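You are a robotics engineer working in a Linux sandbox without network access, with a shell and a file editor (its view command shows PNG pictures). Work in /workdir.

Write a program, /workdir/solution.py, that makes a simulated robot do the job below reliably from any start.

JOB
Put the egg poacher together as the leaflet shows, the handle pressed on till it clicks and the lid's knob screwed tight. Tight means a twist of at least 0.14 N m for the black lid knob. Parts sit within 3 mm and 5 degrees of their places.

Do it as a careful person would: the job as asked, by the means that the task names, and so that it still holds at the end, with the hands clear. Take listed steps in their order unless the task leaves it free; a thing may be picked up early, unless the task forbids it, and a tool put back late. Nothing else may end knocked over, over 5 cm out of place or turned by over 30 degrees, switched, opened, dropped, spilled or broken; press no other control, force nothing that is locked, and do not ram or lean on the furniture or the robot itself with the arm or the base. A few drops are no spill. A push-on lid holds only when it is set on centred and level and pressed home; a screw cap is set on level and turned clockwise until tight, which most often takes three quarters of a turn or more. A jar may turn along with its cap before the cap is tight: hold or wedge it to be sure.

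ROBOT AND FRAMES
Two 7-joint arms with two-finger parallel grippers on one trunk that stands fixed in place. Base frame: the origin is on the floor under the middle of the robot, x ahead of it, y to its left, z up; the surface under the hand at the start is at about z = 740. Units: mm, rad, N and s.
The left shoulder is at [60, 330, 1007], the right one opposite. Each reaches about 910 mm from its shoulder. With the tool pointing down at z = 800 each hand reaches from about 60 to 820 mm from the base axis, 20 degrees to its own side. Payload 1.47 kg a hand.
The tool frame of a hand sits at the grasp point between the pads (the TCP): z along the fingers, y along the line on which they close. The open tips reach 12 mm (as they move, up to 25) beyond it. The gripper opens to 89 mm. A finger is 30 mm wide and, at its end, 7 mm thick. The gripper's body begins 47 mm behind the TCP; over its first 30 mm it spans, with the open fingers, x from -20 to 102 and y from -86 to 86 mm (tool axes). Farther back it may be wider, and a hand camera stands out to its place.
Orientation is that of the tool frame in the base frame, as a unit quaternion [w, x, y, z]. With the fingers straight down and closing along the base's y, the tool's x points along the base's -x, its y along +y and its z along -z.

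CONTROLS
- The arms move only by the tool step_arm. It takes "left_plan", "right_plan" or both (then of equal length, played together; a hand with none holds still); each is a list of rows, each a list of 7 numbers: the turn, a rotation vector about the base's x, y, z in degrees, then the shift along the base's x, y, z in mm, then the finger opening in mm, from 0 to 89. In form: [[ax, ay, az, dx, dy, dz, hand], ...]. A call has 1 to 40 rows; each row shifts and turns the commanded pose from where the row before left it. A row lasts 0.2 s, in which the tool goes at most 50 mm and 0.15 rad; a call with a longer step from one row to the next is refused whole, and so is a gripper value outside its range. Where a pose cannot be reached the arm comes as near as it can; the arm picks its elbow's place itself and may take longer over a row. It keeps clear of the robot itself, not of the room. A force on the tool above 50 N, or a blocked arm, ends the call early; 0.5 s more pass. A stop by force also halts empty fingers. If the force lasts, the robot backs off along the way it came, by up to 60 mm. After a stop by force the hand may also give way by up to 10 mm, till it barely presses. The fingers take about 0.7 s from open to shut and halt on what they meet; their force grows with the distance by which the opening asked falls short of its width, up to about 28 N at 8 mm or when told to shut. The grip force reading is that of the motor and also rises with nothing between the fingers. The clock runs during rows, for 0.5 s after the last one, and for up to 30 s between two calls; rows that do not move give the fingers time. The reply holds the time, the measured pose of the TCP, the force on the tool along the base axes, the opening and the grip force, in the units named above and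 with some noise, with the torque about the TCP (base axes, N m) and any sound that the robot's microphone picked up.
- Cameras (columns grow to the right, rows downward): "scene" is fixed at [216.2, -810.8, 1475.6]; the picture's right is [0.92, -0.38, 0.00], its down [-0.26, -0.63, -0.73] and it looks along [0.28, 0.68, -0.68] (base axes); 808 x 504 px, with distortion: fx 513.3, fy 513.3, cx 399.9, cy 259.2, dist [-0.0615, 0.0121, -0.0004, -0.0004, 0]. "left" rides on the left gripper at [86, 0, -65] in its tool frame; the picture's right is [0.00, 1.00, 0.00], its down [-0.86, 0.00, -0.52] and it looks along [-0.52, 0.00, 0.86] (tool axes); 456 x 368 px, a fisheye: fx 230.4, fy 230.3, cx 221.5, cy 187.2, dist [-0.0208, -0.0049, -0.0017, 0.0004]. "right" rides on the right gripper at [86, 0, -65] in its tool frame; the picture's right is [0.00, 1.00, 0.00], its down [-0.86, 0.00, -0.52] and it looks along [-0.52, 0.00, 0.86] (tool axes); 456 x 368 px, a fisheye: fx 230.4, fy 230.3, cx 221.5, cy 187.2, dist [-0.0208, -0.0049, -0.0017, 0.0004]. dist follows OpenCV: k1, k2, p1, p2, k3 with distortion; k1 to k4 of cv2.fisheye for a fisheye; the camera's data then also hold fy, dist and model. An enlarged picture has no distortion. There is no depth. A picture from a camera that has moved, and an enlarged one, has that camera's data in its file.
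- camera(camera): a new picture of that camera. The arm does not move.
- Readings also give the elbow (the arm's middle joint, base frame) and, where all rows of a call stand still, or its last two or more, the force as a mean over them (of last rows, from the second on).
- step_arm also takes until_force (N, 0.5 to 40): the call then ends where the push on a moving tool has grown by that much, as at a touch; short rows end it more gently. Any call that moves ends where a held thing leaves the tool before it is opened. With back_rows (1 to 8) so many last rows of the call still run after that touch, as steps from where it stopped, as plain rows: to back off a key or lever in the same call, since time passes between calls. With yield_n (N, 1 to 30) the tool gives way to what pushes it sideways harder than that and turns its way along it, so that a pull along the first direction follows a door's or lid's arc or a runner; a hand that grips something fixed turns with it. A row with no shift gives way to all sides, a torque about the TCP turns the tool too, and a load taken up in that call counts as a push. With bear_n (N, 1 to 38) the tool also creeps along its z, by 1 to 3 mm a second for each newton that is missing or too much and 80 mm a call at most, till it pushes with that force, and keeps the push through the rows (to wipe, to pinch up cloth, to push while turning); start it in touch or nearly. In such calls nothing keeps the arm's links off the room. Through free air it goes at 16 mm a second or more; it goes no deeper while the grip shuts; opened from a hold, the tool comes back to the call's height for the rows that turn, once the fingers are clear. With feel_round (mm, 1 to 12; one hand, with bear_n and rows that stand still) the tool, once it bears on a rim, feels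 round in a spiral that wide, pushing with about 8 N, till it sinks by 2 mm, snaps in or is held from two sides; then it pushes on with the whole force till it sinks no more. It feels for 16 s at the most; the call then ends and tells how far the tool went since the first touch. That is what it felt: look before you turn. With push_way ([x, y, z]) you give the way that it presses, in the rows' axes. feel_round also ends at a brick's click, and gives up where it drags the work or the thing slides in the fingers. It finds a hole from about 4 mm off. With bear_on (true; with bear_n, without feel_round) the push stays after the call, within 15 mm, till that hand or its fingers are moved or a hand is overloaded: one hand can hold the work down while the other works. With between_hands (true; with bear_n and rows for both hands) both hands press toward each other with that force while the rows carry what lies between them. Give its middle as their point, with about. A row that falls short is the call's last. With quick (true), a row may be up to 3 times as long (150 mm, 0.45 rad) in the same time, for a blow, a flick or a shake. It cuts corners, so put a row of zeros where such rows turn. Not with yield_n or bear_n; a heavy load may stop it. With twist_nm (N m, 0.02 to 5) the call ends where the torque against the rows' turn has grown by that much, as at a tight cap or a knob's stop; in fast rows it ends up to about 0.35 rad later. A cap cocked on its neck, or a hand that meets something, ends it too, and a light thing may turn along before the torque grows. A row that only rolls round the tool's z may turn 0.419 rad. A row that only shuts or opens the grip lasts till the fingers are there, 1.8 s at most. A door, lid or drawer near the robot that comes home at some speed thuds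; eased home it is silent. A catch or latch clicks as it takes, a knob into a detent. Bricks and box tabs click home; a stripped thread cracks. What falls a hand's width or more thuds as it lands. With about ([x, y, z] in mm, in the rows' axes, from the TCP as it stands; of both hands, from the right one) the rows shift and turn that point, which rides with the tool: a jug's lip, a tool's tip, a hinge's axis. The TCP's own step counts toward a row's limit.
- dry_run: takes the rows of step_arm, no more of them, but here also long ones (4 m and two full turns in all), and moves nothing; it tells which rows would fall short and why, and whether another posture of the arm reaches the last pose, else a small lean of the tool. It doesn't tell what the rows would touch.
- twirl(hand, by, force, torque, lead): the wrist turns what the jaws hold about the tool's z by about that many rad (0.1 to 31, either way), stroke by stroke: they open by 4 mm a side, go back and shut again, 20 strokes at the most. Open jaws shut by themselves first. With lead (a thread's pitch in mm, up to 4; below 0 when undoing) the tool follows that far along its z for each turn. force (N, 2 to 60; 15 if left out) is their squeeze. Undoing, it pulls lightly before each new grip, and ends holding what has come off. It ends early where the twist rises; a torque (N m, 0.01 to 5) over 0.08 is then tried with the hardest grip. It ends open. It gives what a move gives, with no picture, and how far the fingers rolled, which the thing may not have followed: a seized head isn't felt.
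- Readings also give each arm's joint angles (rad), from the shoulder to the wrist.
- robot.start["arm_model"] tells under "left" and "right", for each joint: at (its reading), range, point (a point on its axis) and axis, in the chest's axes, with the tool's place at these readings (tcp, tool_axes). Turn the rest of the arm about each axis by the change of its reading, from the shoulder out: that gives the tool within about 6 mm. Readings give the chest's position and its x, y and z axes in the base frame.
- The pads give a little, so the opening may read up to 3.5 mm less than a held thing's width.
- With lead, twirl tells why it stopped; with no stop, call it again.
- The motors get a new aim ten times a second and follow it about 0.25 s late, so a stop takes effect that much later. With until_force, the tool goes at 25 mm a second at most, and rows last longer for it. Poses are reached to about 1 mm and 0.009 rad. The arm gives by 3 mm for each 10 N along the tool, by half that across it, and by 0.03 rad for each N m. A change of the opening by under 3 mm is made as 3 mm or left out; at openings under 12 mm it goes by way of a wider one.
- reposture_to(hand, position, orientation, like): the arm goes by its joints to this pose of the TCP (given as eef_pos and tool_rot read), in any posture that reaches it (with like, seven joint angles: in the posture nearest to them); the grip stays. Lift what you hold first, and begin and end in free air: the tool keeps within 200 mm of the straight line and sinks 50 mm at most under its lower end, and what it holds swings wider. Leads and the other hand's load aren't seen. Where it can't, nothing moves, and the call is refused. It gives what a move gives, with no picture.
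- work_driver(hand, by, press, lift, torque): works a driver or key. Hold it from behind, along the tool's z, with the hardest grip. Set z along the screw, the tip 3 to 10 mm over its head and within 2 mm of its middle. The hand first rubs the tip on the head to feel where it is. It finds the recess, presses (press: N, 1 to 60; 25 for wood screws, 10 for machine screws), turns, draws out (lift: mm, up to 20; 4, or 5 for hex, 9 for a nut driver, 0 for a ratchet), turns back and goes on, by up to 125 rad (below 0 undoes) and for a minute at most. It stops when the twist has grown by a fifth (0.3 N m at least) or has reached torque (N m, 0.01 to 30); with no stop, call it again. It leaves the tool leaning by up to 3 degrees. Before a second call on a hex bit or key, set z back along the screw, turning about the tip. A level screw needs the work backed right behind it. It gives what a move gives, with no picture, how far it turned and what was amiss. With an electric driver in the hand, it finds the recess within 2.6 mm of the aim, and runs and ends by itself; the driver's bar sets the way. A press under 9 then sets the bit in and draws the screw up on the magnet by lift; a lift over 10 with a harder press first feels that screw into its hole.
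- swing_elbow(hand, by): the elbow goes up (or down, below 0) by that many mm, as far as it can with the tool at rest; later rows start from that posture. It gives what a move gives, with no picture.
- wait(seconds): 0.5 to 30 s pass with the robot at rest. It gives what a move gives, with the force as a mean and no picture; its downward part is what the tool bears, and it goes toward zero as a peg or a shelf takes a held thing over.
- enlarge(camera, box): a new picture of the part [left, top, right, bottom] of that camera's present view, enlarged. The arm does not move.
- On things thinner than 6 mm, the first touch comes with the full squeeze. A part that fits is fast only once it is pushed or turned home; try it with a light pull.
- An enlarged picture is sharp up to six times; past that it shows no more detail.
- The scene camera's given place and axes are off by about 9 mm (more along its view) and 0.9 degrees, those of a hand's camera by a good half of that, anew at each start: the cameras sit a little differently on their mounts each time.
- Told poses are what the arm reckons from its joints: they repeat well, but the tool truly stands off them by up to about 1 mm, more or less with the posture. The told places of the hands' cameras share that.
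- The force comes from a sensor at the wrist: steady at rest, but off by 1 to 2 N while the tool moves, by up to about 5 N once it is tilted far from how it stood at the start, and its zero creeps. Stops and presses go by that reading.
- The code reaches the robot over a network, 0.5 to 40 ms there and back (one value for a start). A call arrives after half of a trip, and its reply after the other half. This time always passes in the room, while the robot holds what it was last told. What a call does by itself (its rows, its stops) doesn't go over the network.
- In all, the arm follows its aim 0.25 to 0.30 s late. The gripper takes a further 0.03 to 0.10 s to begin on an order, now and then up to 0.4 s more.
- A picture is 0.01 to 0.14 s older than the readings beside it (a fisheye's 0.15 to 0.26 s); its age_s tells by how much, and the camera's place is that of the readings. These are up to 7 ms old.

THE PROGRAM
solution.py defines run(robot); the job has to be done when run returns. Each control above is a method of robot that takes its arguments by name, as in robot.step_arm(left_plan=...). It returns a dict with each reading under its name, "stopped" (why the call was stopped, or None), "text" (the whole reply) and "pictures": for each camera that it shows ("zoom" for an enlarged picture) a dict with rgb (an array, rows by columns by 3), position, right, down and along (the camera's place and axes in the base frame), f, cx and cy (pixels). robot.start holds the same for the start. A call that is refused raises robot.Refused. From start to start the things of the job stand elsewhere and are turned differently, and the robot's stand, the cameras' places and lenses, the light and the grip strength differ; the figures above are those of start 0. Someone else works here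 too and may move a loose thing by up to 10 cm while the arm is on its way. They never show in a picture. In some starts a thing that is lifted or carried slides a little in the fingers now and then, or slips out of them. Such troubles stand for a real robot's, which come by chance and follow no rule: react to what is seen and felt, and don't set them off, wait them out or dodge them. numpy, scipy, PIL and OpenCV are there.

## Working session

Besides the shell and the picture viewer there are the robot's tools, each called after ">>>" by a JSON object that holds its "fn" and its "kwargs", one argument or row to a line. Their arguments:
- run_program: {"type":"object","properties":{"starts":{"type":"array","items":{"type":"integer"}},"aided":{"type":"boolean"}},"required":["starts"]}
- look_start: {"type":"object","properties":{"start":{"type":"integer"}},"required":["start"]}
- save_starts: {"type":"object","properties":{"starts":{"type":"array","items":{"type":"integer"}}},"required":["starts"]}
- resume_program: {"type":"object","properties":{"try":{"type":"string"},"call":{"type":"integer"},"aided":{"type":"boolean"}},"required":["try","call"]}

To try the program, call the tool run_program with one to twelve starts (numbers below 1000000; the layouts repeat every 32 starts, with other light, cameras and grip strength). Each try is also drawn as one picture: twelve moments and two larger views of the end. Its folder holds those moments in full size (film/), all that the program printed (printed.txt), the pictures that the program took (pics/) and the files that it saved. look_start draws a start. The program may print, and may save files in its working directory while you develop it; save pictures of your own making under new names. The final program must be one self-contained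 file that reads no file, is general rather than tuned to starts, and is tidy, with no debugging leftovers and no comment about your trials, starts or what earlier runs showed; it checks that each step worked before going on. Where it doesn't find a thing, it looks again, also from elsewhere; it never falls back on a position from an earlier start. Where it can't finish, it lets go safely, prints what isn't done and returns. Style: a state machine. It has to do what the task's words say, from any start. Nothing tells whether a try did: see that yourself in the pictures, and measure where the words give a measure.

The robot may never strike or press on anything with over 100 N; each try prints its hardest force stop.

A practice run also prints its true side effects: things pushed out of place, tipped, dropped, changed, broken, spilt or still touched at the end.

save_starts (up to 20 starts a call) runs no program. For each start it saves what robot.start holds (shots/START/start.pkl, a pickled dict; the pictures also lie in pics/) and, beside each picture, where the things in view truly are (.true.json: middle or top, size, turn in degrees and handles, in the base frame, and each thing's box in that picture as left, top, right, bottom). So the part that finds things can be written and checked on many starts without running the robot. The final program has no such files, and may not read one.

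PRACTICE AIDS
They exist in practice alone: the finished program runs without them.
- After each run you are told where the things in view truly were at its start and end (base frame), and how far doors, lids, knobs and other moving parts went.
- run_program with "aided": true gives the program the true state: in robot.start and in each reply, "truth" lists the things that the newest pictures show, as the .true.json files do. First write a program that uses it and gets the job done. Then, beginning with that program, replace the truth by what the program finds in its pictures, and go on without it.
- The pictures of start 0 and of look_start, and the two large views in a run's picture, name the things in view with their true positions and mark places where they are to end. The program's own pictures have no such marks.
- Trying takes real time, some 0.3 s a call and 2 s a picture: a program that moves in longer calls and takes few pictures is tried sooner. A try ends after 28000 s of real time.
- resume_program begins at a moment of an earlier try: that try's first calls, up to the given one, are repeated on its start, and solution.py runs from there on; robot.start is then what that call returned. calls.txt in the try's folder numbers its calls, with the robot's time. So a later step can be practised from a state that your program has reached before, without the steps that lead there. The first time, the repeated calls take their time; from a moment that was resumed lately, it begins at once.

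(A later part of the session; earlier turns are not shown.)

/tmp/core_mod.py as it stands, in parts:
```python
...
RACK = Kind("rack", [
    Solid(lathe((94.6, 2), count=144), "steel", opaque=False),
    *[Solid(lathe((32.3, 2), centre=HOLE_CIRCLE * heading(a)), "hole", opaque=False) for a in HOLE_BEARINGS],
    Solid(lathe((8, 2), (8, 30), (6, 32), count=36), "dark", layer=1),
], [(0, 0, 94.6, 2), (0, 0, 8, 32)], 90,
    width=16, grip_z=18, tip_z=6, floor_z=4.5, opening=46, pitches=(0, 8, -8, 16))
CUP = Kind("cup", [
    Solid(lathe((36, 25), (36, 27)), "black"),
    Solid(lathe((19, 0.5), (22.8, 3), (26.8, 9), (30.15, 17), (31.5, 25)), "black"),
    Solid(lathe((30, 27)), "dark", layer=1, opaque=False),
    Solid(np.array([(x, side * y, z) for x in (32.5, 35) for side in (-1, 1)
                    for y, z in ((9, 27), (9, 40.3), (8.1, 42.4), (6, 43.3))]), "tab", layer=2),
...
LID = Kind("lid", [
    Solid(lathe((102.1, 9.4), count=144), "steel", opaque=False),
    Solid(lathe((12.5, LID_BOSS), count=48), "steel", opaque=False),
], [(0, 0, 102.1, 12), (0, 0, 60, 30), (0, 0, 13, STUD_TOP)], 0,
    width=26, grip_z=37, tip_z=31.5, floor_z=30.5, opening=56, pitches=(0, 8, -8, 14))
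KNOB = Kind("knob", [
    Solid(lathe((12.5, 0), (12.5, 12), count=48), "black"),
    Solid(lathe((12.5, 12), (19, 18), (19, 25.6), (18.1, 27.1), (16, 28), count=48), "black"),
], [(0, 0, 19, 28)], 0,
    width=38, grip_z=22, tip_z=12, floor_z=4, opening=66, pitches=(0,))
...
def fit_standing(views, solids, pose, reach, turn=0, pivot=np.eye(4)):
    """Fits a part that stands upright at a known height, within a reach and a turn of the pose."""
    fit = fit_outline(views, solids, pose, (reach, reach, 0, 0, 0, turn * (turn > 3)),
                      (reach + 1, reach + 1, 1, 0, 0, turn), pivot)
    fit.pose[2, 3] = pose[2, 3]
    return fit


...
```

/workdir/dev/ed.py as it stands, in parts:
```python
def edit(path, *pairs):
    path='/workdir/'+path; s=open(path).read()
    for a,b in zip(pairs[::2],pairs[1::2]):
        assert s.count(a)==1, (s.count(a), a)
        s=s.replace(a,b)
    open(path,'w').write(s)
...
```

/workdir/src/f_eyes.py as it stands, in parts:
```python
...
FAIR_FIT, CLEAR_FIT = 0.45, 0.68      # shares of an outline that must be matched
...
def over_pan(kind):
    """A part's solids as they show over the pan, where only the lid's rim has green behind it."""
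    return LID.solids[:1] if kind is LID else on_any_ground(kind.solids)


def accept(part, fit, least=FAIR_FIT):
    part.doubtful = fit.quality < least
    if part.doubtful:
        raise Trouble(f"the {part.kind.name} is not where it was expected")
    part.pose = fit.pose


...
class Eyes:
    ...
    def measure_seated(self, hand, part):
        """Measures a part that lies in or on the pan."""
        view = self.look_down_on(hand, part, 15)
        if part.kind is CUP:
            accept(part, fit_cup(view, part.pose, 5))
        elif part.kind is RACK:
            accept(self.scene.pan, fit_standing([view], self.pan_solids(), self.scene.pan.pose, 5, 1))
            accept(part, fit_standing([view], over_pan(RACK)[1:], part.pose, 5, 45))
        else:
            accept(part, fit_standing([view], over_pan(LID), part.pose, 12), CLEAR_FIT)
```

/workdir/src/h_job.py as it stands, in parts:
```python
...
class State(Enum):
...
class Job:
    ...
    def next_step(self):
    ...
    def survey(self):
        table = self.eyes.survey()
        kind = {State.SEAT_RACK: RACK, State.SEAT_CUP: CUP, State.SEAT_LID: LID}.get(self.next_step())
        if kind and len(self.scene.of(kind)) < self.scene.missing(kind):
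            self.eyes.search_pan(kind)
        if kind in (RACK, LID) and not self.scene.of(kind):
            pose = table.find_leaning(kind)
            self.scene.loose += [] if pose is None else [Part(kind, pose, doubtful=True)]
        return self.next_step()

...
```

```bash
cd /workdir; cat src/b_vision.py
```

```text
# ------------------------------------------------------------------------------- pictures

class Camera:
    """What has been learnt about one hand's camera."""

    def __init__(self):
        self.mount = np.eye(4)      # its true pose in the frame that it is told to have
        self.calibrated = False


class View:
    """One picture of a hand's camera, with the geometry to read it."""

    def __init__(self, picture, camera, tool, opening):
        self.camera, self.tool = camera, tool
        rgb = np.asarray(picture["rgb"], np.float32)
        self.channels = {"light": rgb.mean(2),
                         "green": rgb[..., 1] - (rgb[..., 0] + rgb[..., 2]) / 2}
        u, _, vt = np.linalg.svd(np.array([picture[k] for k in ("right", "down", "along")]).T)
        self.told = pose_of(picture["position"])
        self.told[:3, :3] = u @ vt
        self.focal = np.array([picture["f"], picture.get("fy", picture["f"])], float)
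        self.centre = np.array([picture["cx"], picture["cy"]], float)
        self.fisheye = picture["dist"] if picture.get("model") == "fisheye" else None
        self.clear = np.zeros(rgb.shape[:2], np.uint8)
        self.clear[4:-4, 4:-4] = 1
        if self.fisheye is not None:
            rows, columns = np.indices(self.clear.shape)
            self.clear[np.hypot(columns - self.centre[0], rows - self.centre[1])
                       > 1.02 * self.focal[0]] = 0
        for box in gripper_boxes(opening):
            self.hide(apply(tool, list(product(*box))), 2 if camera.calibrated else 7)

    @property
    def eye(self):
        return (self.told @ self.camera.mount)[:3, 3]

    def pixels(self, points, mount=None):
        frame = self.told @ (self.camera.mount if mount is None else mount)
        local = (points - frame[:3, 3]) @ frame[:3, :3]
        if self.fisheye is None:
            scale = 1 / np.maximum(local[..., 2], 1)
        else:
            radius = np.hypot(local[..., 0], local[..., 1]) + 1e-9
            angle = np.arctan2(radius, local[..., 2])
            bend = np.polyval([*self.fisheye[::-1], 1], np.minimum(angle, 1.3) ** 2)
            scale = angle * bend / radius
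        return self.centre + self.focal * local[..., :2] * scale[..., None]

    def outline(self, points, step):
        """Evenly spaced points on the outline of a convex solid, and the way it runs there."""
        rays = points - self.eye
        middle = rays.mean(0) / np.linalg.norm(rays.mean(0))
        across = np.linalg.svd(middle[None])[2][1:]
        if np.dot(np.cross(*across), middle) < 0:
            across = across[::-1]
        flat = rays @ across.T / np.maximum(rays @ middle, 1)[:, None]
        corners = points[cv2.convexHull(flat.astype(np.float32), returnPoints=False)[:, 0]]
        sides = np.roll(corners, -1, 0) - corners
        lengths = np.linalg.norm(sides, axis=1) + 1e-9
        ends = np.cumsum(lengths)
        along = np.arange(step / 2, ends[-1], step)
        side = np.searchsorted(ends, along)
        ways = sides[side] / lengths[side, None]
        return corners[side] + ways * (along - ends[side] + lengths[side])[:, None], ways

    def silhouette(self, points, margin=0):
        """The mask of the pixels that a convex solid covers."""
        mask = np.zeros_like(self.clear)
        border = np.clip(self.pixels(self.outline(points, 1.5)[0]), -5000, 5000)
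        polygon = [np.round(border * 8).astype(np.int32)]
        cv2.fillPoly(mask, polygon, 1, shift=3)
        width = 2 + 2 * margin * self.focal[0] / np.linalg.norm(points.mean(0) - self.eye)
        cv2.polylines(mask, polygon, True, 1, int(width), shift=3)
        return mask

    def hide(self, points, margin):
        """Leaves what a convex solid covers out of all later measurements."""
        self.clear &= 1 - self.silhouette(points, margin)


def lookup(mask, pixels):
    return map_coordinates(mask, [pixels[:, 1], pixels[:, 0]], order=0) > 0


# -------------------------------------------------------------------------- outline fitting

EDGE_CONTRAST = {"light": 0.2, "green": 0.04}   # slope of a clear edge, per pixel and brightness
EDGE_STRENGTH = {       # from the rise of both channels on the way out of a solid
    "steel": lambda light, green: green,
    "hole": lambda light, green: -green,
    "dark": lambda light, green: 1.5 * light,
    "black": lambda light, green: light + green / 2,
    "tab": lambda light, green: 1.5 * abs(light) + green / 2,
    "any": lambda light, green: np.maximum(1.5 * abs(light), abs(green)),
}
FAINTEST_EDGE = 0.3


class Edges:
    """Points on a part's outline in one view, and the edge strength across it at each."""

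    def __init__(self, view, solids, pose, reach):
        self.view = view
        placed = [apply(pose, solid.points) for solid in solids]
        masks = [view.silhouette(points, 0.3) if solid.opaque else None
                 for solid, points in zip(solids, placed)]
        samples = []
        for index, solid in enumerate(solids):
            points, ways = view.outline(placed[index], 0.5 + np.ptp(solid.points, axis=0).max() / 50)
            free = view.clear.copy()
            for other, mask in enumerate(masks):
                if other != index and mask is not None and solids[other].layer >= solid.layer:
                    free &= 1 - mask
            seen = lookup(free, view.pixels(points))
            samples.append((points[seen], ways[seen], np.full(seen.sum(), index)))
        points, ways, self.solid = (np.concatenate(column) for column in zip(*samples))
        self.points = apply(inverse(pose), points)
        self.pixels = view.pixels(points)
        along = view.pixels(points + 0.1 * ways) - self.pixels
        along /= np.linalg.norm(along, axis=1, keepdims=True) + 1e-12
        self.normals = np.column_stack([along[:, 1], -along[:, 0]])
        self.scale = view.focal[0] / np.linalg.norm(points - view.eye, axis=1)     # pixels a mm
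        self.half = int(2 * (reach * self.scale.max(initial=0) + 1.5))
        self.strength = self.profiles(solids, along)

    def profiles(self, solids, along):
        """The edge strength along each normal, in steps of half a pixel."""
        steps = np.arange(-self.half - 6, self.half + 7) / 2
        grid = (self.pixels[:, None, None] + steps[:, None, None] * self.normals[:, None, None]
                + np.arange(-1.5, 2)[:, None] * along[:, None, None])

        samples = {name: map_coordinates(channel, [grid[..., 1], grid[..., 0]], order=1, mode="nearest").mean(2)
                   for name, channel in self.view.channels.items()}
        level = samples["light"].mean(1, keepdims=True) + 20
        light, green = (2 * gaussian_filter1d(samples[name], 2, axis=1, order=1) / level / contrast
                        for name, contrast in EDGE_CONTRAST.items())
        strength = np.zeros_like(light)
        for index, solid in enumerate(solids):
            rows = self.solid == index
            strength[rows] = EDGE_STRENGTH[solid.edge](light[rows], green[rows])
        return strength[:, 6:-6]

    def offsets(self, pose, mount=None):
        """How far each point moves along its normal if the part has this pose."""
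        moved = self.view.pixels(apply(pose, self.points), mount) - self.pixels
        return (moved * self.normals).sum(1) / self.scale

    def peaks(self):
        """The offset of the strongest edge on each normal, and whether there is one."""
        best = self.strength[:, 1:-1].argmax(1) + 1
        before, top, after = (self.strength[np.arange(len(best)), best + k] for k in (-1, 0, 1))
        between = np.clip(0.5 * (before - after) / np.minimum(before - 2 * top + after, -1e-6), -1, 1)
        found = (top > FAINTEST_EDGE) & (top >= before) & (top >= after)
        return (best + between - self.half) / 2 / self.scale, found

    def support(self, offsets, slack):
        """For each row of offsets, the sum of the edge strength within slack of them."""
        if not len(self.points):
            return np.zeros(len(offsets))
        near = maximum_filter1d(self.strength, 1 + 2 * int(2 * slack * self.scale.mean()), axis=1)
        near = np.tanh(np.maximum(near, 0) ** 2 * 2)
        index = np.clip(np.round(2 * offsets * self.scale).astype(int) + self.half, 0, 2 * self.half)
        return near[np.arange(len(self.points)), index].sum(1)


@dataclass
class Fit:
    pose: np.ndarray
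    matched: int        # outline points that lie on an edge in the pictures
    visible: int

    @property
    def quality(self):
        return self.matched / max(self.visible, 20)


def nudged(pose, change, pivot):
    """The pose after a shift and a turn, given in a frame that rides with it."""
    return pose @ pivot @ pose_of(change[:3], change[3:6]) @ inverse(pivot)


def solve(misses, spread, start, tolerance):
    """Robust least squares; spread tells how far each unknown may stray from zero."""
    free = np.flatnonzero(spread)
    values = np.array(start, float)
    for _ in range(6):
        miss = misses(values)
        slopes = np.column_stack([(misses(values + 0.01 * np.eye(len(values))[k]) - miss) / 0.01
                                  for k in free])
        weights = 1 / (1 + (miss / tolerance) ** 2) ** 2 / tolerance ** 2 / 8
        prior = 1 / np.asarray(spread, float)[free] ** 2
        values[free] -= np.linalg.solve(slopes.T @ (slopes * weights[:, None]) + np.diag(prior),
                                        slopes.T @ (miss * weights) + prior * values[free])
    return values


def sweep(views, solids, pose, ranges, pivot):
    """Tries all changes within ranges (three shifts, three turns) for the best outline."""
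    free = np.flatnonzero(ranges)
    size = max(np.linalg.norm(apply(inverse(pivot), solid.points), axis=1).max() for solid in solids)
    levers = np.array([1, 1, 1, *[np.radians(size)] * 3])
    extents = np.asarray(ranges) * levers
    step = max(0.6, (np.prod(2 * extents[free]) / 5000) ** (1 / len(free)))
    counts = np.ceil(extents[free] / step).astype(int)
    changes = np.array(list(product(*[np.linspace(-ranges[k], ranges[k], 2 * count + 1)
                                      for k, count in zip(free, counts)])))
    score = np.zeros(len(changes))
    for view in views:
        edges = Edges(view, solids, pose, np.linalg.norm(extents))
        slopes = np.array([edges.offsets(nudged(pose, np.eye(6)[k], pivot)) for k in free])
        score += edges.support(changes @ slopes, step * 0.6)
    best = np.zeros(6)
    best[free] = changes[score.argmax()]
    return best


def fit_outline(views, solids, pose, ranges, spread, pivot=np.eye(4)):
    """Fits a part's pose to the views: a sweep over ranges, then least squares on the edges."""
    change = sweep(views, solids, pose, ranges, pivot) if np.any(ranges) else np.zeros(6)
    for reach in (2.5, 1.2, 0.6):
        edges = [Edges(view, solids, nudged(pose, change, pivot), reach) for view in views]
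        peaks = [each.peaks() for each in edges]

        def misses(values):
            trial = nudged(pose, values, pivot)
            return np.concatenate([(each.offsets(trial) - offset)[found]
                                   for each, (offset, found) in zip(edges, peaks)])

        change = solve(misses, spread, change, reach / 2 + 0.2)
    pose = nudged(pose, change, pivot)
    matched = sum((found & (abs(each.offsets(pose) - offset) < 0.35 + 0.8 / each.scale)).sum()
                  for each, (offset, found) in zip(edges, peaks))
    return Fit(pose, int(matched), sum(len(each.points) for each in edges))


def fit_standing(views, solids, pose, reach, turn=0, pivot=np.eye(4)):
    """Fits a part that stands upright at a known height, within a reach and a turn of the pose."""
    fit = fit_outline(views, solids, pose, (reach, reach, 0, 0, 0, turn * (turn > 3)),
                      (reach + 1, reach + 1, 1, 0, 0, turn), pivot)
    fit.pose[2, 3] = pose[2, 3]
    return fit


def leaning(kind, tilt, way, raised=0):
    """The pose of a part that leans one way, its lowest point raised this far over the origin."""
    pose = upright(yaw=way) @ pose_of(turn=(0, tilt, 0))
    return shifted(pose, z=raised - apply(pose, kind.points)[:, 2].min())


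def on_any_ground(solids):
    """The solids as they show where the green table may not be behind them."""
    return [replace(solid, edge="any") if solid.edge in ("steel", "hole") else solid for solid in solids]


def fit_leaning(views, kind, pose):
    """Fits a rack or lid that may lie at any slant: first by its rim, then as a whole."""
    for reach in (16, 8, 4):
        pose = fit_outline(views, kind.solids[:1], pose, (reach, reach, reach, reach / 2, reach / 2, 0),
                           (20, 20, 20, 10, 10, 0)).pose
    return fit_outline(views, on_any_ground(kind.solids), pose,
                       (0, 0, 0, 0, 0, kind.symmetry / 2), (3, 3, 3, 2, 2, 45))


def best_fit(fits):
    return max(fits, key=lambda fit: fit.quality)


def likeliest(first, *others):
    """The first fit, unless another one is clearly better."""
    best = best_fit(others)
    return best if best.quality > first.quality + 0.05 else first


def find_tab(view, pose):
    """The cup's pose, turned to where its tab shows beyond its flange."""
    flange, tab = CUP.solids[0], replace(CUP.solids[-1], edge="black", layer=0)

    def support(yaw):
        edges = Edges(view, [flange, tab], pose @ upright(yaw=yaw), 0.8)
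        edges.strength[edges.solid == 0] = 0
        return edges.support(np.zeros((1, len(edges.points))), 0.8)[0]

    return pose @ upright(yaw=max(range(0, 360, 3), key=support))


def calibrate(views, kind, pose):
    """Finds how the camera sits on its mount, from views of one part from several sides.

    Gives the share of the outline that is then matched in the worst view.
    """
    camera = views[0].camera
    fits = [fit_outline([view], kind.solids, pose, (24, 24, 12, 0, 0, 0),
                        (30, 30, 15, 1, 1, 10 if kind.symmetry else 0)) for view in views]
    poses, mount = [each.pose for each in fits], camera.mount
    spread = [30, 30, 1, 0.1, 0.1, 10 if kind.symmetry else 0, 8, 8, 8, 1.5, 1.5, 1.5]
    values = np.zeros(12)
    for reach, tolerance in ((1.2, 20), (2.5, 1), (1.2, 0.5), (0.8, 0.4)):
        edges = [Edges(view, kind.solids, seen, reach) for view, seen in zip(views, poses)]
        peaks = [each.peaks() for each in edges]

        def misses(trial):
            part, lens = pose @ pose_of(trial[:3], trial[3:6]), mount @ pose_of(trial[6:9], trial[9:])
            return np.concatenate([(each.offsets(part, lens) - offset)[found]
                                   for each, (offset, found) in zip(edges, peaks)])

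        values = solve(misses, np.multiply(spread, max(1, tolerance)), values, tolerance)
        camera.mount = mount @ pose_of(values[6:9], values[9:])
        poses = [pose @ pose_of(values[:3], values[3:6])] * len(views)
    matched = [(found & (abs(each.offsets(poses[0]) - offset) < 0.8)).mean()
               for each, (offset, found) in zip(edges, peaks)]
    return min(matched)


# ------------------------------------------------------------------------------ table map

CELL = 2.5
MAP_X, MAP_Y = np.meshgrid(np.arange(100, 1200, CELL), np.arange(-850, 850, CELL), indexing="ij")


def ring(low, high):
    return lambda u, v: (np.hypot(u, v) >= low) & (np.hypot(u, v) <= high)


def holes(radius):
    offset = HOLE_CIRCLE / np.sqrt(2)
    return lambda u, v: np.hypot(abs(u) - offset, abs(v) - offset) < radius


def shaft(margin):
    return lambda u, v: (abs(u) < 86 + margin) & (abs(v) < 12 + margin)


PATTERNS = {    # height, half size, where the part is, where bare table is, turns to try
    PAN: (PAN_RIM, 120, ring(85, 100), ring(104, 118)),
    LID: (10, 120, ring(93, 101), lambda u, v: ring(60, 86)(u, v) | ring(107, 118)(u, v)),
    RACK: (2, 110, lambda u, v: ring(14, 93)(u, v) & ~holes(34)(u, v),
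           lambda u, v: holes(29)(u, v) | ring(98, 108)(u, v), range(0, 90, 5)),
    HANDLE: (10, 110, shaft(0), lambda u, v: shaft(18)(u, v) & ~shaft(6)(u, v), range(0, 180, 4)),
    CUP: (24, 55, ring(0, 34), ring(39, 52)),
    KNOB: (20, 35, ring(0, 17), ring(23, 34)),
}


class TableMap:
    """Wide views of the table, laid over each other on level planes, to find things roughly."""

    def __init__(self, views):
        self.views = views
        self.clear = [view.clear.copy() for view in views]
        self.covered = [self.classify(view) for view in views]
        bare = (self.layer(0, unseen=1) < 0.4).astype(np.uint8)
        bare = cv2.morphologyEx(bare, cv2.MORPH_OPEN, np.ones((25, 25), np.uint8))
        patches = [contour for contour in cv2.findContours(bare, cv2.RETR_EXTERNAL, cv2.CHAIN_APPROX_SIMPLE)[0]
                   if cv2.contourArea(contour) > (150 / CELL) ** 2]
        if not patches:
            raise Trouble("the table is not in view")
        corners = cv2.boxPoints(cv2.minAreaRect(np.vstack(patches)))
        self.corners = corners[:, ::-1] * CELL + [MAP_X[0, 0], MAP_Y[0, 0]]
        self.on_table = cv2.erode(cv2.fillConvexPoly(0 * bare, corners.astype(np.int32), 1),
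                                  np.ones((9, 9), np.uint8))

    def classify(self, view):
        """For each pixel, how unlike the green table it looks."""
        light, green = (cv2.GaussianBlur(view.channels[name], (0, 0), 0.8) for name in ("light", "green"))
        green = green / (light + 10)
        pixels = self.place(view, 0)[0][::4, ::4].reshape(-1, 2)
        pixels = pixels[lookup(view.clear, pixels)].astype(int)
        greens, lights = green[pixels[:, 1], pixels[:, 0]], light[pixels[:, 1], pixels[:, 0]]
        greenest = greens > np.percentile(greens, 70)
        dark = (0.5 - light / np.median(lights[greenest])) / 0.15
        grey = (np.median(greens[greenest]) - green - 0.055) / 0.06
        return np.clip(np.maximum(dark, grey), 0, 1)

    def place(self, view, height):
        """Where the cells at a height lie in a view, and how well it sees them."""
        cells = np.dstack([MAP_X, MAP_Y, np.full_like(MAP_X, TABLE_Z + height)])
        rays = view.eye - cells
        weights = 1e4 * rays[..., 2] ** 2 / (rays ** 2).sum(2) ** 2
        return view.pixels(cells).astype(np.float32), weights

    def layer(self, height, unseen=0):
        """How surely something covers each cell of the plane at that height."""
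        total, weight = 1e-6 * unseen, 1e-6
        for view, clear, covered in zip(self.views, self.clear, self.covered):
            pixels, weights = self.place(view, height)
            weights = weights * cv2.remap(clear, pixels, None, cv2.INTER_NEAREST)
            total = total + weights * cv2.remap(covered, pixels, None, cv2.INTER_LINEAR)
            weight = weight + weights
        return (total / weight).astype(np.float32)

    def erase(self, points, margin=5):
        """Takes a thing that has been found out of the views."""
        for view, clear in zip(self.views, self.clear):
            clear &= 1 - view.silhouette(points, margin)

    def match(self, layer, size, inside, outside, yaws=(0,)):
        """The best place for a pattern, and its score: the cover inside less that outside."""
        cells = np.arange(-(size // CELL), size // CELL + 1) * CELL
        best = -1, None
        for yaw in yaws:
            (c, s), x, y = heading(yaw), cells[:, None], cells[None, :]
            u, v = c * x + s * y, c * y - s * x
            plus, minus = inside(u, v), outside(u, v)
            score = cv2.filter2D(layer, -1, (plus / plus.sum() - minus / minus.sum()).astype(np.float32))
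            cell = np.unravel_index((score * self.on_table).argmax(), score.shape)
            if score[cell] > best[0]:
                best = score[cell], upright(MAP_X[cell], MAP_Y[cell], TABLE_Z, yaw)
        return best

    def find_leaflet(self):
        """The pose of the middle of the leaflet's lower edge, x pointing into it."""
        score, pose = self.match(
            self.layer(0) * self.on_table, 250, lambda u, v: (abs(u - 30) < 30) & (abs(v) < LEAFLET_HALF),
            lambda u, v: (abs(u) < 30) & (abs(v) < LEAFLET_HALF + 30) & ((u < 0) | (abs(v) > LEAFLET_HALF)),
            range(-44, 45, 2))
        if score < 0.55:
            return None
        top = LEAFLET_TOP * np.tan(np.radians(LEAFLET_LEAN))
        self.erase(apply(pose, [(x, side * LEAFLET_HALF, z) for side in (-1, 1)
                                for x, z in ((0, 0), (top, LEAFLET_TOP), (LEAFLET_DEPTH, 0))]), 12)
        return pose

    def find(self, kind):
        """The pose of the clearest part of this kind that is not found yet, or None."""
        height, *pattern = PATTERNS[kind]
        score, pose = self.match(np.maximum(self.layer(height), 1 - self.on_table), *pattern)
        if score < {LID: 0.3, PAN: 0.4}.get(kind, 0.6):
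            return None
        if kind is PAN:
            pose = pose @ upright(yaw=self.bracket_yaw(pose))
            self.erase(apply(pose, PAN_HULL))
        if kind is HANDLE:
            pose = pose @ upright(-HANDLE_MIDDLE)
        if kind is CUP:
            self.erase(apply(pose, lathe((36, 43), (36, 25), (22, 0))))
        for solid in kind.solids:
            self.erase(apply(pose, solid.points))
        return pose

    def find_leaning(self, kind):
        """The pose of a rack or lid that lies askew or on top of something, found by its rim, or None."""
        for view, clear in zip(self.views, self.clear):
            table = self.place(view, 0)[0][self.on_table > 0].astype(np.int32)
            clear &= cv2.fillConvexPoly(0 * clear, cv2.convexHull(table), 1)
        layers = [self.layer(height)[::2, ::2] for height in range(0, 220, 10)]
        radius, _, height = kind.solids[0].points[0]
        rings = lathe((radius - 4, height), (radius + 8, height), count=24)
        best = 0.15, None
        for tilt, way, raised in product(range(1, 41, 6), range(0, 360, 20), (0, 20, 40, 60)):
            pose = leaning(kind, tilt, way, raised)
            cells = np.round(apply(pose, rings) / (2 * CELL, 2 * CELL, 10)).astype(int)
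            covers = [np.roll(layers[z], (-x, -y), (0, 1)) for x, y, z in cells]
            score = (sum(covers[:24]) - sum(covers[24:])) / 24 * self.on_table[::2, ::2]
            cell = np.unravel_index(score.argmax(), score.shape)
            if score[cell] > best[0]:
                best = score[cell], shifted(pose, MAP_X[::2, ::2][cell], MAP_Y[::2, ::2][cell], TABLE_Z)
        return best[1]

    def bracket_yaw(self, pose):
        """The way in which a narrow thing sticks out from the pan's rim."""
        layer = self.layer(BRACKET_TOP)

        def mean(yaw, offsets):
            cells = apply(pose @ upright(yaw=yaw), list(product(range(112, 146, 3), offsets, [0])))
            return map_coordinates(layer, ((cells[:, :2] - [MAP_X[0, 0], MAP_Y[0, 0]]) / CELL).T, order=1).mean()

        return max(range(360), key=lambda yaw: mean(yaw, (-10, -5, 0, 5, 10)) - mean(yaw, (-22, -17, 17, 22)))
```

```bash
cd /workdir; cat src/c_hand.py; cat dev/build.sh; cat dev/suffix.py; cat dev/x_late.py; cat dev/ed.py
```

```text
# ---------------------------------------------------------------------------------- hands

FINGERS_DOWN = np.diag([1.0, -1.0, -1.0, 1.0])
EYE_IN_TOOL = np.array([86.0, 0.0, -65.0])
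UPPER_ARM, FOREARM, FOREARM_DROOP, WRIST_OFFSET, WRIST_BEHIND_TCP = 298, 351, 13, 76, 247
LONGEST_STRETCH, WIDEST_TWIST, ROW_TURN = 640, 162, 8


def tool_pose(position, facing, pitch=0):
    """Fingers down, the camera on the side of `facing`; pitch swings the fingers to that side."""
    return upright(*position, facing) @ FINGERS_DOWN @ pose_of(turn=(0, pitch, 0))


class Hand:
    """One arm with its gripper and camera."""

    def __init__(self, robot, name, readings):
        self.robot, self.name, self.readings = robot, name, readings
        self.side = 1 if name == "left" else -1
        self.shoulder = np.array([60, 330 * self.side, 1007])
        self.home = self.join([470, 370 * self.side, 1030, 0, 0, 0, 0])
        self.camera = Camera()
        self.asked_opening = 89
        self.load = None        # the part in the fingers
        self.held = None        # its pose in the tool frame
        self.heard_snap = False

    def read(self, key):
        return np.array(self.readings[f"{self.name}_{key}"], float)

    @property
    def pose(self):
        w, x, y, z = self.read("tool_rot")
        pose = pose_of(self.read("eef_pos"))
        pose[:3, :3] = Rotation.from_quat([x, y, z, w]).as_matrix()
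        return pose

    @property
    def opening(self):
        return float(self.read("opening"))

    def holds(self, width):
        """Whether the fingers squeeze a thing of about this width."""
        return self.read("grip_force") > 8 and abs(self.opening - width) < 5

    def lowest(self):
        """The height of the gripper's lowest point."""
        return apply(self.pose, gripper_points(round(self.opening)))[:, 2].min()

    # What the arm can reach.

    def to_wrist(self, tool):
        """The way from the shoulder to the point of the tool's axis that lies at the wrist."""
        return tool[:3, 3] - WRIST_BEHIND_TCP * tool[:3, 2] - self.shoulder

    def stretch(self, tool):
        """How far the arm has to stretch from the shoulder to the wrist."""
        way = self.to_wrist(tool)
        along = way @ tool[:3, 2]
        return np.hypot(along, np.linalg.norm(way - along * tool[:3, 2]) - WRIST_OFFSET)

    def posture(self, tool):
        """How steeply the upper arm rises, and how far the tool is bent from the forearm."""
        way, stretch = self.to_wrist(tool), self.stretch(tool)
        ahead, aside, up = upright(yaw=bearing(way))[:3, :3].T @ tool[:3, 2]
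        slope = np.arctan2(way[2] - WRIST_OFFSET * ahead, np.hypot(*way[:2]) + WRIST_OFFSET * up)
        at_shoulder, at_wrist = (np.arccos((near ** 2 + stretch ** 2 - far ** 2) / (2 * near * stretch))
                                 for near, far in ((UPPER_ARM, FOREARM), (FOREARM, UPPER_ARM)))
        bend = slope - at_wrist - np.arctan2(up, ahead) + abs(aside) / 2
        return np.degrees(slope + at_shoulder), np.degrees(bend) - FOREARM_DROOP

    def split(self, tool):
        """Position, lean and twist. The twist is zero midway between the last joint's stops."""
        axis = np.array([tool[1, 2], -tool[0, 2], 0])
        lean = axis / (np.linalg.norm(axis) + 1e-12) * tilt_of(tool)
        facing = yaw_of(pose_of(turn=-lean) @ tool)
        return np.array([*tool[:3, 3], *lean, wrap(facing - bearing(self.to_wrist(tool)))])

    def join(self, values):
        leaning = pose_of(values[:3], values[3:6])
        azimuth = bearing(self.to_wrist(leaning @ FINGERS_DOWN))
        return leaning @ upright(yaw=azimuth + values[6]) @ FINGERS_DOWN

    def twist(self, tool):
        return self.split(tool)[6]

    def strain(self, tool):
        """The cost of a pose: zero at ease, infinite out of reach or across the other arm's way."""
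        stretch = self.stretch(tool)
        if not 210 < stretch < LONGEST_STRETCH:
            return np.inf
        twist, (rise, bend) = abs(self.twist(tool)), self.posture(tool)
        across = tilt_of(tool) > 55 and self.side * (self.shoulder + self.to_wrist(tool))[1] < 0
        if twist > WIDEST_TWIST or bend < 14 or across:
            return np.inf
        return (max(0, stretch - 605) / 10 + max(0, twist - 120) / 15
                + max(0, 24 - bend) / 4 + max(0, rise - 100) / 8)

    def within_reach(self, tool):
        """The pose, drawn toward the shoulder as far as the arm's length asks."""
        while self.stretch(tool) > LONGEST_STRETCH:
            way = self.to_wrist(tool)
            tool = shifted(tool, *(-4 * way / np.linalg.norm(way)))
        return tool

    # Moves.

    def call(self, control, **arguments):
        """Runs a control. True if a touch or a twist that was asked for ended it."""
        reply = getattr(self.robot, control)(**arguments)
        self.readings.update(reply)
        self.heard_snap |= "snap" in str(reply.get("heard"))
        if reply["stopped"] and "asked" not in reply["stopped"]:
            raise Trouble(reply["stopped"])
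        return bool(reply["stopped"])

    def play(self, rows, **options):
        """Runs rows of turn and shift. True if a touch or a twist that was asked for ended them."""
        rows = [[*map(float, row), float(self.asked_opening)] for row in rows]
        return any(self.call("step_arm", **{f"{self.name}_plan": rows[first:first + 40]}, **options)
                   for first in range(0, len(rows), 40))

    def follow(self, poses, rest=0, **options):
        poses = [self.pose, *poses]
        rows = [[*turn_between(a, b), *(b[:3, 3] - a[:3, 3])] for a, b in zip(poses, poses[1:])]
        return self.play(rows + [[0] * 6] * rest, **options)

    def path(self, goals, speed):
        """The poses, one for each row, on straight legs through the goals."""
        here, poses = self.split(self.pose), []
        last_joint = self.side * np.degrees(self.read("joint angles")[6])
        here[6] = last_joint + wrap(here[6] - last_joint)
        for goal in goals:
            there = self.split(goal)
            there[6] = min(there[6], there[6] - 360, there[6] + 360,
                           key=lambda twist: abs(twist - here[6]) + 100 * max(0, abs(twist) - 172))
            count = max(1, int(np.ceil(np.linalg.norm(there[:3] - here[:3]) / speed)))
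            while True:
                leg = [self.join(values) for values in np.linspace(here, there, count + 1)]
                widest = max(apart(a, b)[1] for a, b in zip(leg, leg[1:]))
                if widest <= ROW_TURN:
                    break
                count = max(count + 1, int(count * widest / ROW_TURN))
            poses += [self.within_reach(pose) for pose in leg[1:-1]] + leg[-1:]
            here = there
        return poses

    def move(self, *goals, speed=35):
        """Moves through free air and comes to rest."""
        for _ in range(2):
            poses = self.path(goals, speed)
            for first in range(0, len(poses), 12):
                self.raise_elbow()
                self.follow(poses[first:first + 12], rest=2 if first + 12 >= len(poses) else 0)
            distance, angle = apart(self.pose, goals[-1])
            if distance < 2.5 and angle < 1.5:
                return
            goals = goals[-1:]
        raise Trouble(f"the {self.name} hand did not get to its goal")

    def settle(self, goal):
        """Moves to a goal that is near, more exactly."""
        for _ in range(4):
            self.follow(self.path([goal], 10), rest=1)
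            if apart(self.pose, goal)[0] < 0.3:
                return

    def raise_elbow(self):
        """Brings the elbow back up if it has wandered to the side, where the walls are."""
        elbow = (self.read("elbow") - self.shoulder)[:2]
        aside = abs(elbow @ heading(bearing(self.to_wrist(self.pose)) + 90))
        if aside > (35 if elbow[1] * self.side > 70 else 80):
            self.call("swing_elbow", hand=self.name, by=100)

    def lower(self, goal, beyond=0, force=4):
        """Sinks to the goal and beyond it, slowly at the end. True if it met something."""
        above = self.pose[2, 3] - goal[2, 3]
        heights = [*np.arange(above, 7, -4), *np.arange(min(above, 6), -beyond, -1), -beyond]
        return self.follow([shifted(goal, z=height) for height in heights], until_force=force)

    def rise(self, height, speed=10):
        self.follow(self.path([self.within_reach(shifted(self.pose, z=height))], speed))

    def grip(self, opening):
        if opening != self.asked_opening:
            self.asked_opening = opening
            self.play([[0] * 6])

    # Pictures.

    def view(self, picture):
        return View(picture, self.camera, self.pose, self.opening)

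    def look(self, points=None, margin=0):
        """A new picture; an enlarged one if the points with their margin fill a part of the view."""
        if points is not None:
            wide = self.view(self.lens())
            pixels = wide.pixels(points)
            pixels = pixels[(abs(pixels - wide.centre) < wide.centre).all(1)]
            pad = 6 + margin * wide.focal[0] / np.linalg.norm(points - wide.eye, axis=1).min()
            if len(pixels) and np.ptp(pixels, axis=0).max() + 2 * pad < 290:
                half = max(38, np.ptp(pixels, axis=0).max() / 2 + pad)
                middle = (pixels.min(0) + pixels.max(0)) / 2
                limit = np.array(wide.clear.shape[::-1]) - 1
                box = [*np.maximum(middle - half, 0), *np.minimum(middle + half, limit)]
                reply = self.robot.enlarge(camera=self.name, box=[int(edge) for edge in box])
                return self.view(reply["pictures"]["zoom"])
        return self.view(self.robot.camera(camera=self.name)["pictures"][self.name])

    def lens(self):
        """A picture like the first one, with the camera's place of now."""
        first = self.robot.start["pictures"][self.name]
        right, down, along = [0, 1, 0], [-0.856, 0, -0.517], [-0.517, 0, 0.856]
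        turn = self.pose[:3, :3]
        return {**first, "position": apply(self.pose, EYE_IN_TOOL),
                "right": turn @ right, "down": turn @ down, "along": turn @ along}
#!/bin/bash
# build.sh [extra files...]: solution.py = src + dev recorder + extras;  build.sh final: src only
cd /workdir
if [ "$1" = final ]; then cat src/*.py > solution.py; else cat src/*.py dev/suffix.py "$@" > solution.py; fi
python3 -m py_compile solution.py && wc -l solution.py


# ======================= development only: recorder =======================
import pickle as _pickle, traceback as _tb, time as _time, sys as _sys, builtins as _bi
np.set_printoptions(precision=2, suppress=True, linewidth=200)
_run = run
_NOTES = open('notes.txt', 'w'); _FITS = []
def _short(a):
    if isinstance(a, tuple) and a and isinstance(a[0], Grip):
        g, p = a; return f'{g.hand.name} f{g.facing} p{g.pitch} a{g.along} s{g.skew} -> {p[:2,3].round()} yaw {yaw_of(p):.0f}'
    return a
def note(*a): _bi.print(f'[{len(REC.log)-1}]', *map(_short, a), file=_NOTES, flush=True)
def print(*a): _bi.print(f'[{len(REC.log)-1}]', *a); note('!!', *a)
_KEY = {'pan':'poaching pan','lid':'poacher lid','rack':'rack','handle':'handle','cup':'poaching cup','knob':'knob'}
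def _truth_error(kind, pose):
    T = next((r['truth'] for _, _, r in REC.log[::-1] if r.get('pictures') and r.get('truth')), None)
    T = [t for t in T or [] if _KEY[kind.name] in t['name'] and not (kind is LID and 'knob' in t['name'])]
    if not T: return ''
    c = apply(pose, [{'pan':23.4,'handle':68.7}.get(kind.name,0),0,{'pan':32,'handle':9,'rack':16,'cup':21.6,'lid':26.7,'knob':14}[kind.name]])
    t = min(T, key=lambda t: np.linalg.norm(t['centre'] - c))
    return f"err {(c - t['centre']).round(1)}" + (f" yaw {wrap(yaw_of(pose) - t['yaw'], kind.symmetry):.1f}" if kind.symmetry else '') + (f" tilt {t['tilt']}/{tilt_of(pose):.0f}" if t['tilt'] or tilt_of(pose) > 1.5 else '')
_fit_outline = fit_outline
def fit_outline(views, solids, pose, *a, **k):
    fit = _fit_outline(views, solids, pose, *a, **k); fit.info = (views, solids, pose); return fit
_accept = accept
def accept(part, fit, *a):
    views, solids, pose = fit.info; who = _sys._getframe(1).f_code.co_name
    d = inverse(pose) @ fit.pose
    note(f'  fit#{len(_FITS)} {who} {part.kind.name} q {fit.quality:.2f} n {fit.visible} moved {d[:3,3].round(1)} {turn_between(np.eye(4), d).round(1)}', _truth_error(part.kind, fit.pose))
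    _FITS.append(dict(who=who, kind=part.kind.name, calls=[v.call for v in views], mount=views[0].camera.mount.copy(), solids=[vars(s) for s in solids], start=pose, pose=fit.pose, q=fit.quality))
    return _accept(part, fit, *a)
def _after(cls, name, f):
    g = getattr(cls, name)
    def h(self, *a, **k):
        r = g(self, *a, **k); f(self, r, *a, **k); return r
    setattr(cls, name, h)
def _from(name): return _sys._getframe(3).f_code.co_name == name
_after(Planner, 'direct', lambda s, r, p: _from('fetch') and note(f'{p.kind.name} direct {r[0]:.1f}', r[1]))
_after(Planner, 'relay', lambda s, r, p: note(f'{p.kind.name} relay {r[0]:.1f}', r[1]))
_after(Planner, 'righting', lambda s, r, p: note(f'{p.kind.name} righting', r))
_after(TableMap, 'find_leaning', lambda s, r, k: note('leaning', k.name, None if r is None else (r[:3, 3].round(), round(tilt_of(r)), _truth_error(k, r))))
_after(Planner, 'press_poses', lambda s, r: note('press', [(h.name, round(h.twist(t)), round(tilt_of(t))) for h, t in r]))
_after(Handling, 'lower_load', lambda s, r, h, g: note(f'put at {r:.1f}'))
_after(Hand, 'lower', lambda s, r, g, **k: (_from('slip_over') or _from('turn_cup') or _from('press_handle')) and note('touch', r, (s.pose[:3, 3] - g[:3, 3]).round(1)))
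_after(Hand, 'play', lambda s, r, rows, **k: 'bear_n' in k and note('bear', k['bear_n'], r, 'F', s.read('contact_force'), 'T', s.read('ft_torque'), 'z', round(s.pose[2, 3] - TABLE_Z, 1), 'tw', round(s.twist(s.pose))))
_after(Scene, 'nearest_seat', lambda s, r, p: note(p.kind.name, 'off by', np.round(apart(p.pose, r), 1)))
_view = Hand.view
def _v(self, picture):
    v = _view(self, picture); v.call = len(REC.log) - 1; return v
Hand.view = _v
_calibrate = calibrate
def calibrate(views, kind, pose):
    r = _calibrate(views, kind, pose); m = views[0].camera.mount
    note('calibrated on', kind.name, round(r, 2), m[:3,3].round(2), turn_between(np.eye(4), m).round(2)); return r
_map = Eyes.map_table
def _m(self):
    table = _map(self); s = self.scene
    T = {t['name'] + str(np.round(t['centre'])): t for _, _, r in REC.log[-40:] if r.get('pictures') for t in r.get('truth') or []}
    note('tilted', [(t['name'], np.round(t['centre']).tolist(), t['tilt']) for t in T.values() if t.get('tilt', 0) > 3 and 'leaflet' not in t['name']])
    note('map', s.corners.round().astype(int).tolist(), 'leaflet', None if s.leaflet is None else (s.leaflet[:2,3].round(), round(yaw_of(s.leaflet))), [(p.kind.name, *p.pose[:2,3].round().astype(int).tolist()) for p in [s.pan] + s.loose])
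    return table
Eyes.map_table = _m
for _s in State:
    if hasattr(Job, _s.name.lower()):
        def _wrap(f, name):
            def g(self): note('==', name); return f(self)
            return g
        setattr(Job, _s.name.lower(), _wrap(getattr(Job, _s.name.lower()), _s.name))
class _Rec:
    def __init__(s, robot):
        s._r = robot; s.start = robot.start; s.Refused = robot.Refused; s.log = [('start', {}, s._strip(robot.start))]
    def _strip(s, reply):
        d = dict(reply)
        if d.get('pictures'):
            d['pictures'] = {k: {**v, 'rgb': cv2.imencode('.png', np.ascontiguousarray(v['rgb']))[1]} for k, v in d['pictures'].items()}
        return d
    def __getattr__(s, name):
        def call(**k):
            try: r = getattr(s._r, name)(**k)
            except s._r.Refused as e:
                s.log.append((name, k, {'refused': str(e)})); raise
            s.log.append((name, k, s._strip(r)))
            if r.get('stopped') and 'asked' not in r['stopped']: note('   stop', r['stopped'])
            if r.get('heard'): note('   heard', r['heard'])
            for key in r:
                if ('reach' in key or 'short' in key) and name != 'swing_elbow': note('   ', key, r[key])
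            return r
        return call
def run(robot):
    global REC
    REC = _Rec(robot); t0 = _time.process_time()
    try: _run(REC)
    except Exception: _tb.print_exc(limit=-3); _tb.print_exc(file=_NOTES)
    finally:
        print('end; cpu', round(_time.process_time() - t0)); _pickle.dump(REC.log, open('log.pkl', 'wb')); _pickle.dump(_FITS, open('fits.pkl', 'wb')); _NOTES.close()

# development only: lets parts fall just above their seats, to practise the recovery
_SALT = 1; _RNG = None; _DROPS = None; _SETS = [{'handle': 1}, {'rack': 1, 'cup': 2, 'lid': 1, 'knob': 1}]
def _maybe(hand, goal):
    global _RNG, _DROPS
    if _RNG is None:
        _RNG = np.random.default_rng(int(REC.start['pictures']['scene']['rgb'].sum()) + _SALT); _DROPS = dict(_SETS[_MODE])
    kind = hand.load.kind
    if _DROPS.get(kind.name) and goal[2, 3] > TABLE_Z + 10:
        _DROPS[kind.name] -= 1
        h = _RNG.uniform(15, 35)
        hand.move(shifted(goal @ inverse(hand.held), z=h)); hand.grip(min(89, kind.width + 14)); hand.play([[0] * 6] * 3)
        raise Trouble(f'TEST DROP {kind.name} from {h:.0f}')
_ll, _so = Handling.lower_load, Handling.slip_over
def _a(self, hand, goal): _maybe(hand, goal); return _ll(self, hand, goal)
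def _b(self, hand, goal, *a): _maybe(hand, goal); return _so(self, hand, goal, *a)
Handling.lower_load, Handling.slip_over = _a, _b
def edit(path, *pairs):
    path='/workdir/'+path; s=open(path).read()
    for a,b in zip(pairs[::2],pairs[1::2]):
        assert s.count(a)==1, (s.count(a), a)
        s=s.replace(a,b)
    open(path,'w').write(s)
def between(path, start, end, new):
    path='/workdir/'+path; s=open(path).read()
    assert s.count(start)==1, (s.count(start), start)
    i=s.index(start); j=s.index(end,i+1) if end else len(s)
    open(path,'w').write(s[:i]+new+s[j:])
```

```bash
cd /workdir/dev; cat > tmp_e.py <<'EOF'
from ed import *
edit('src/h_job.py',
'''        kind = {State.SEAT_RACK: RACK, State.SEAT_CUP: CUP, State.SEAT_LID: LID}.get(self.next_step())
''',
'''        kind = {State.SEAT_RACK: RACK, State.SEAT_CUP: CUP,
                State.SEAT_LID: LID, State.SET_KNOB: KNOB}.get(self.next_step())
''')
edit('src/f_eyes.py',
'''        else:
            accept(part, fit_standing([view], over_pan(LID), part.pose, 12), CLEAR_FIT)
''',
'''        elif part.kind is LID:
            accept(part, fit_standing([view], over_pan(LID), part.pose, 12), CLEAR_FIT)
        else:
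            accept(part, fit_standing([view], KNOB.solids, part.pose, 5))
''')
EOF
python3 tmp_e.py; cd ..; dev/build.sh; ls; ls runs 2>/dev/null | tail -3
```

```text
2046 solution.py
__pycache__
dev
pics
runs
shots
solution.py
src
start0
027_start4
027_start8
027_start9
```

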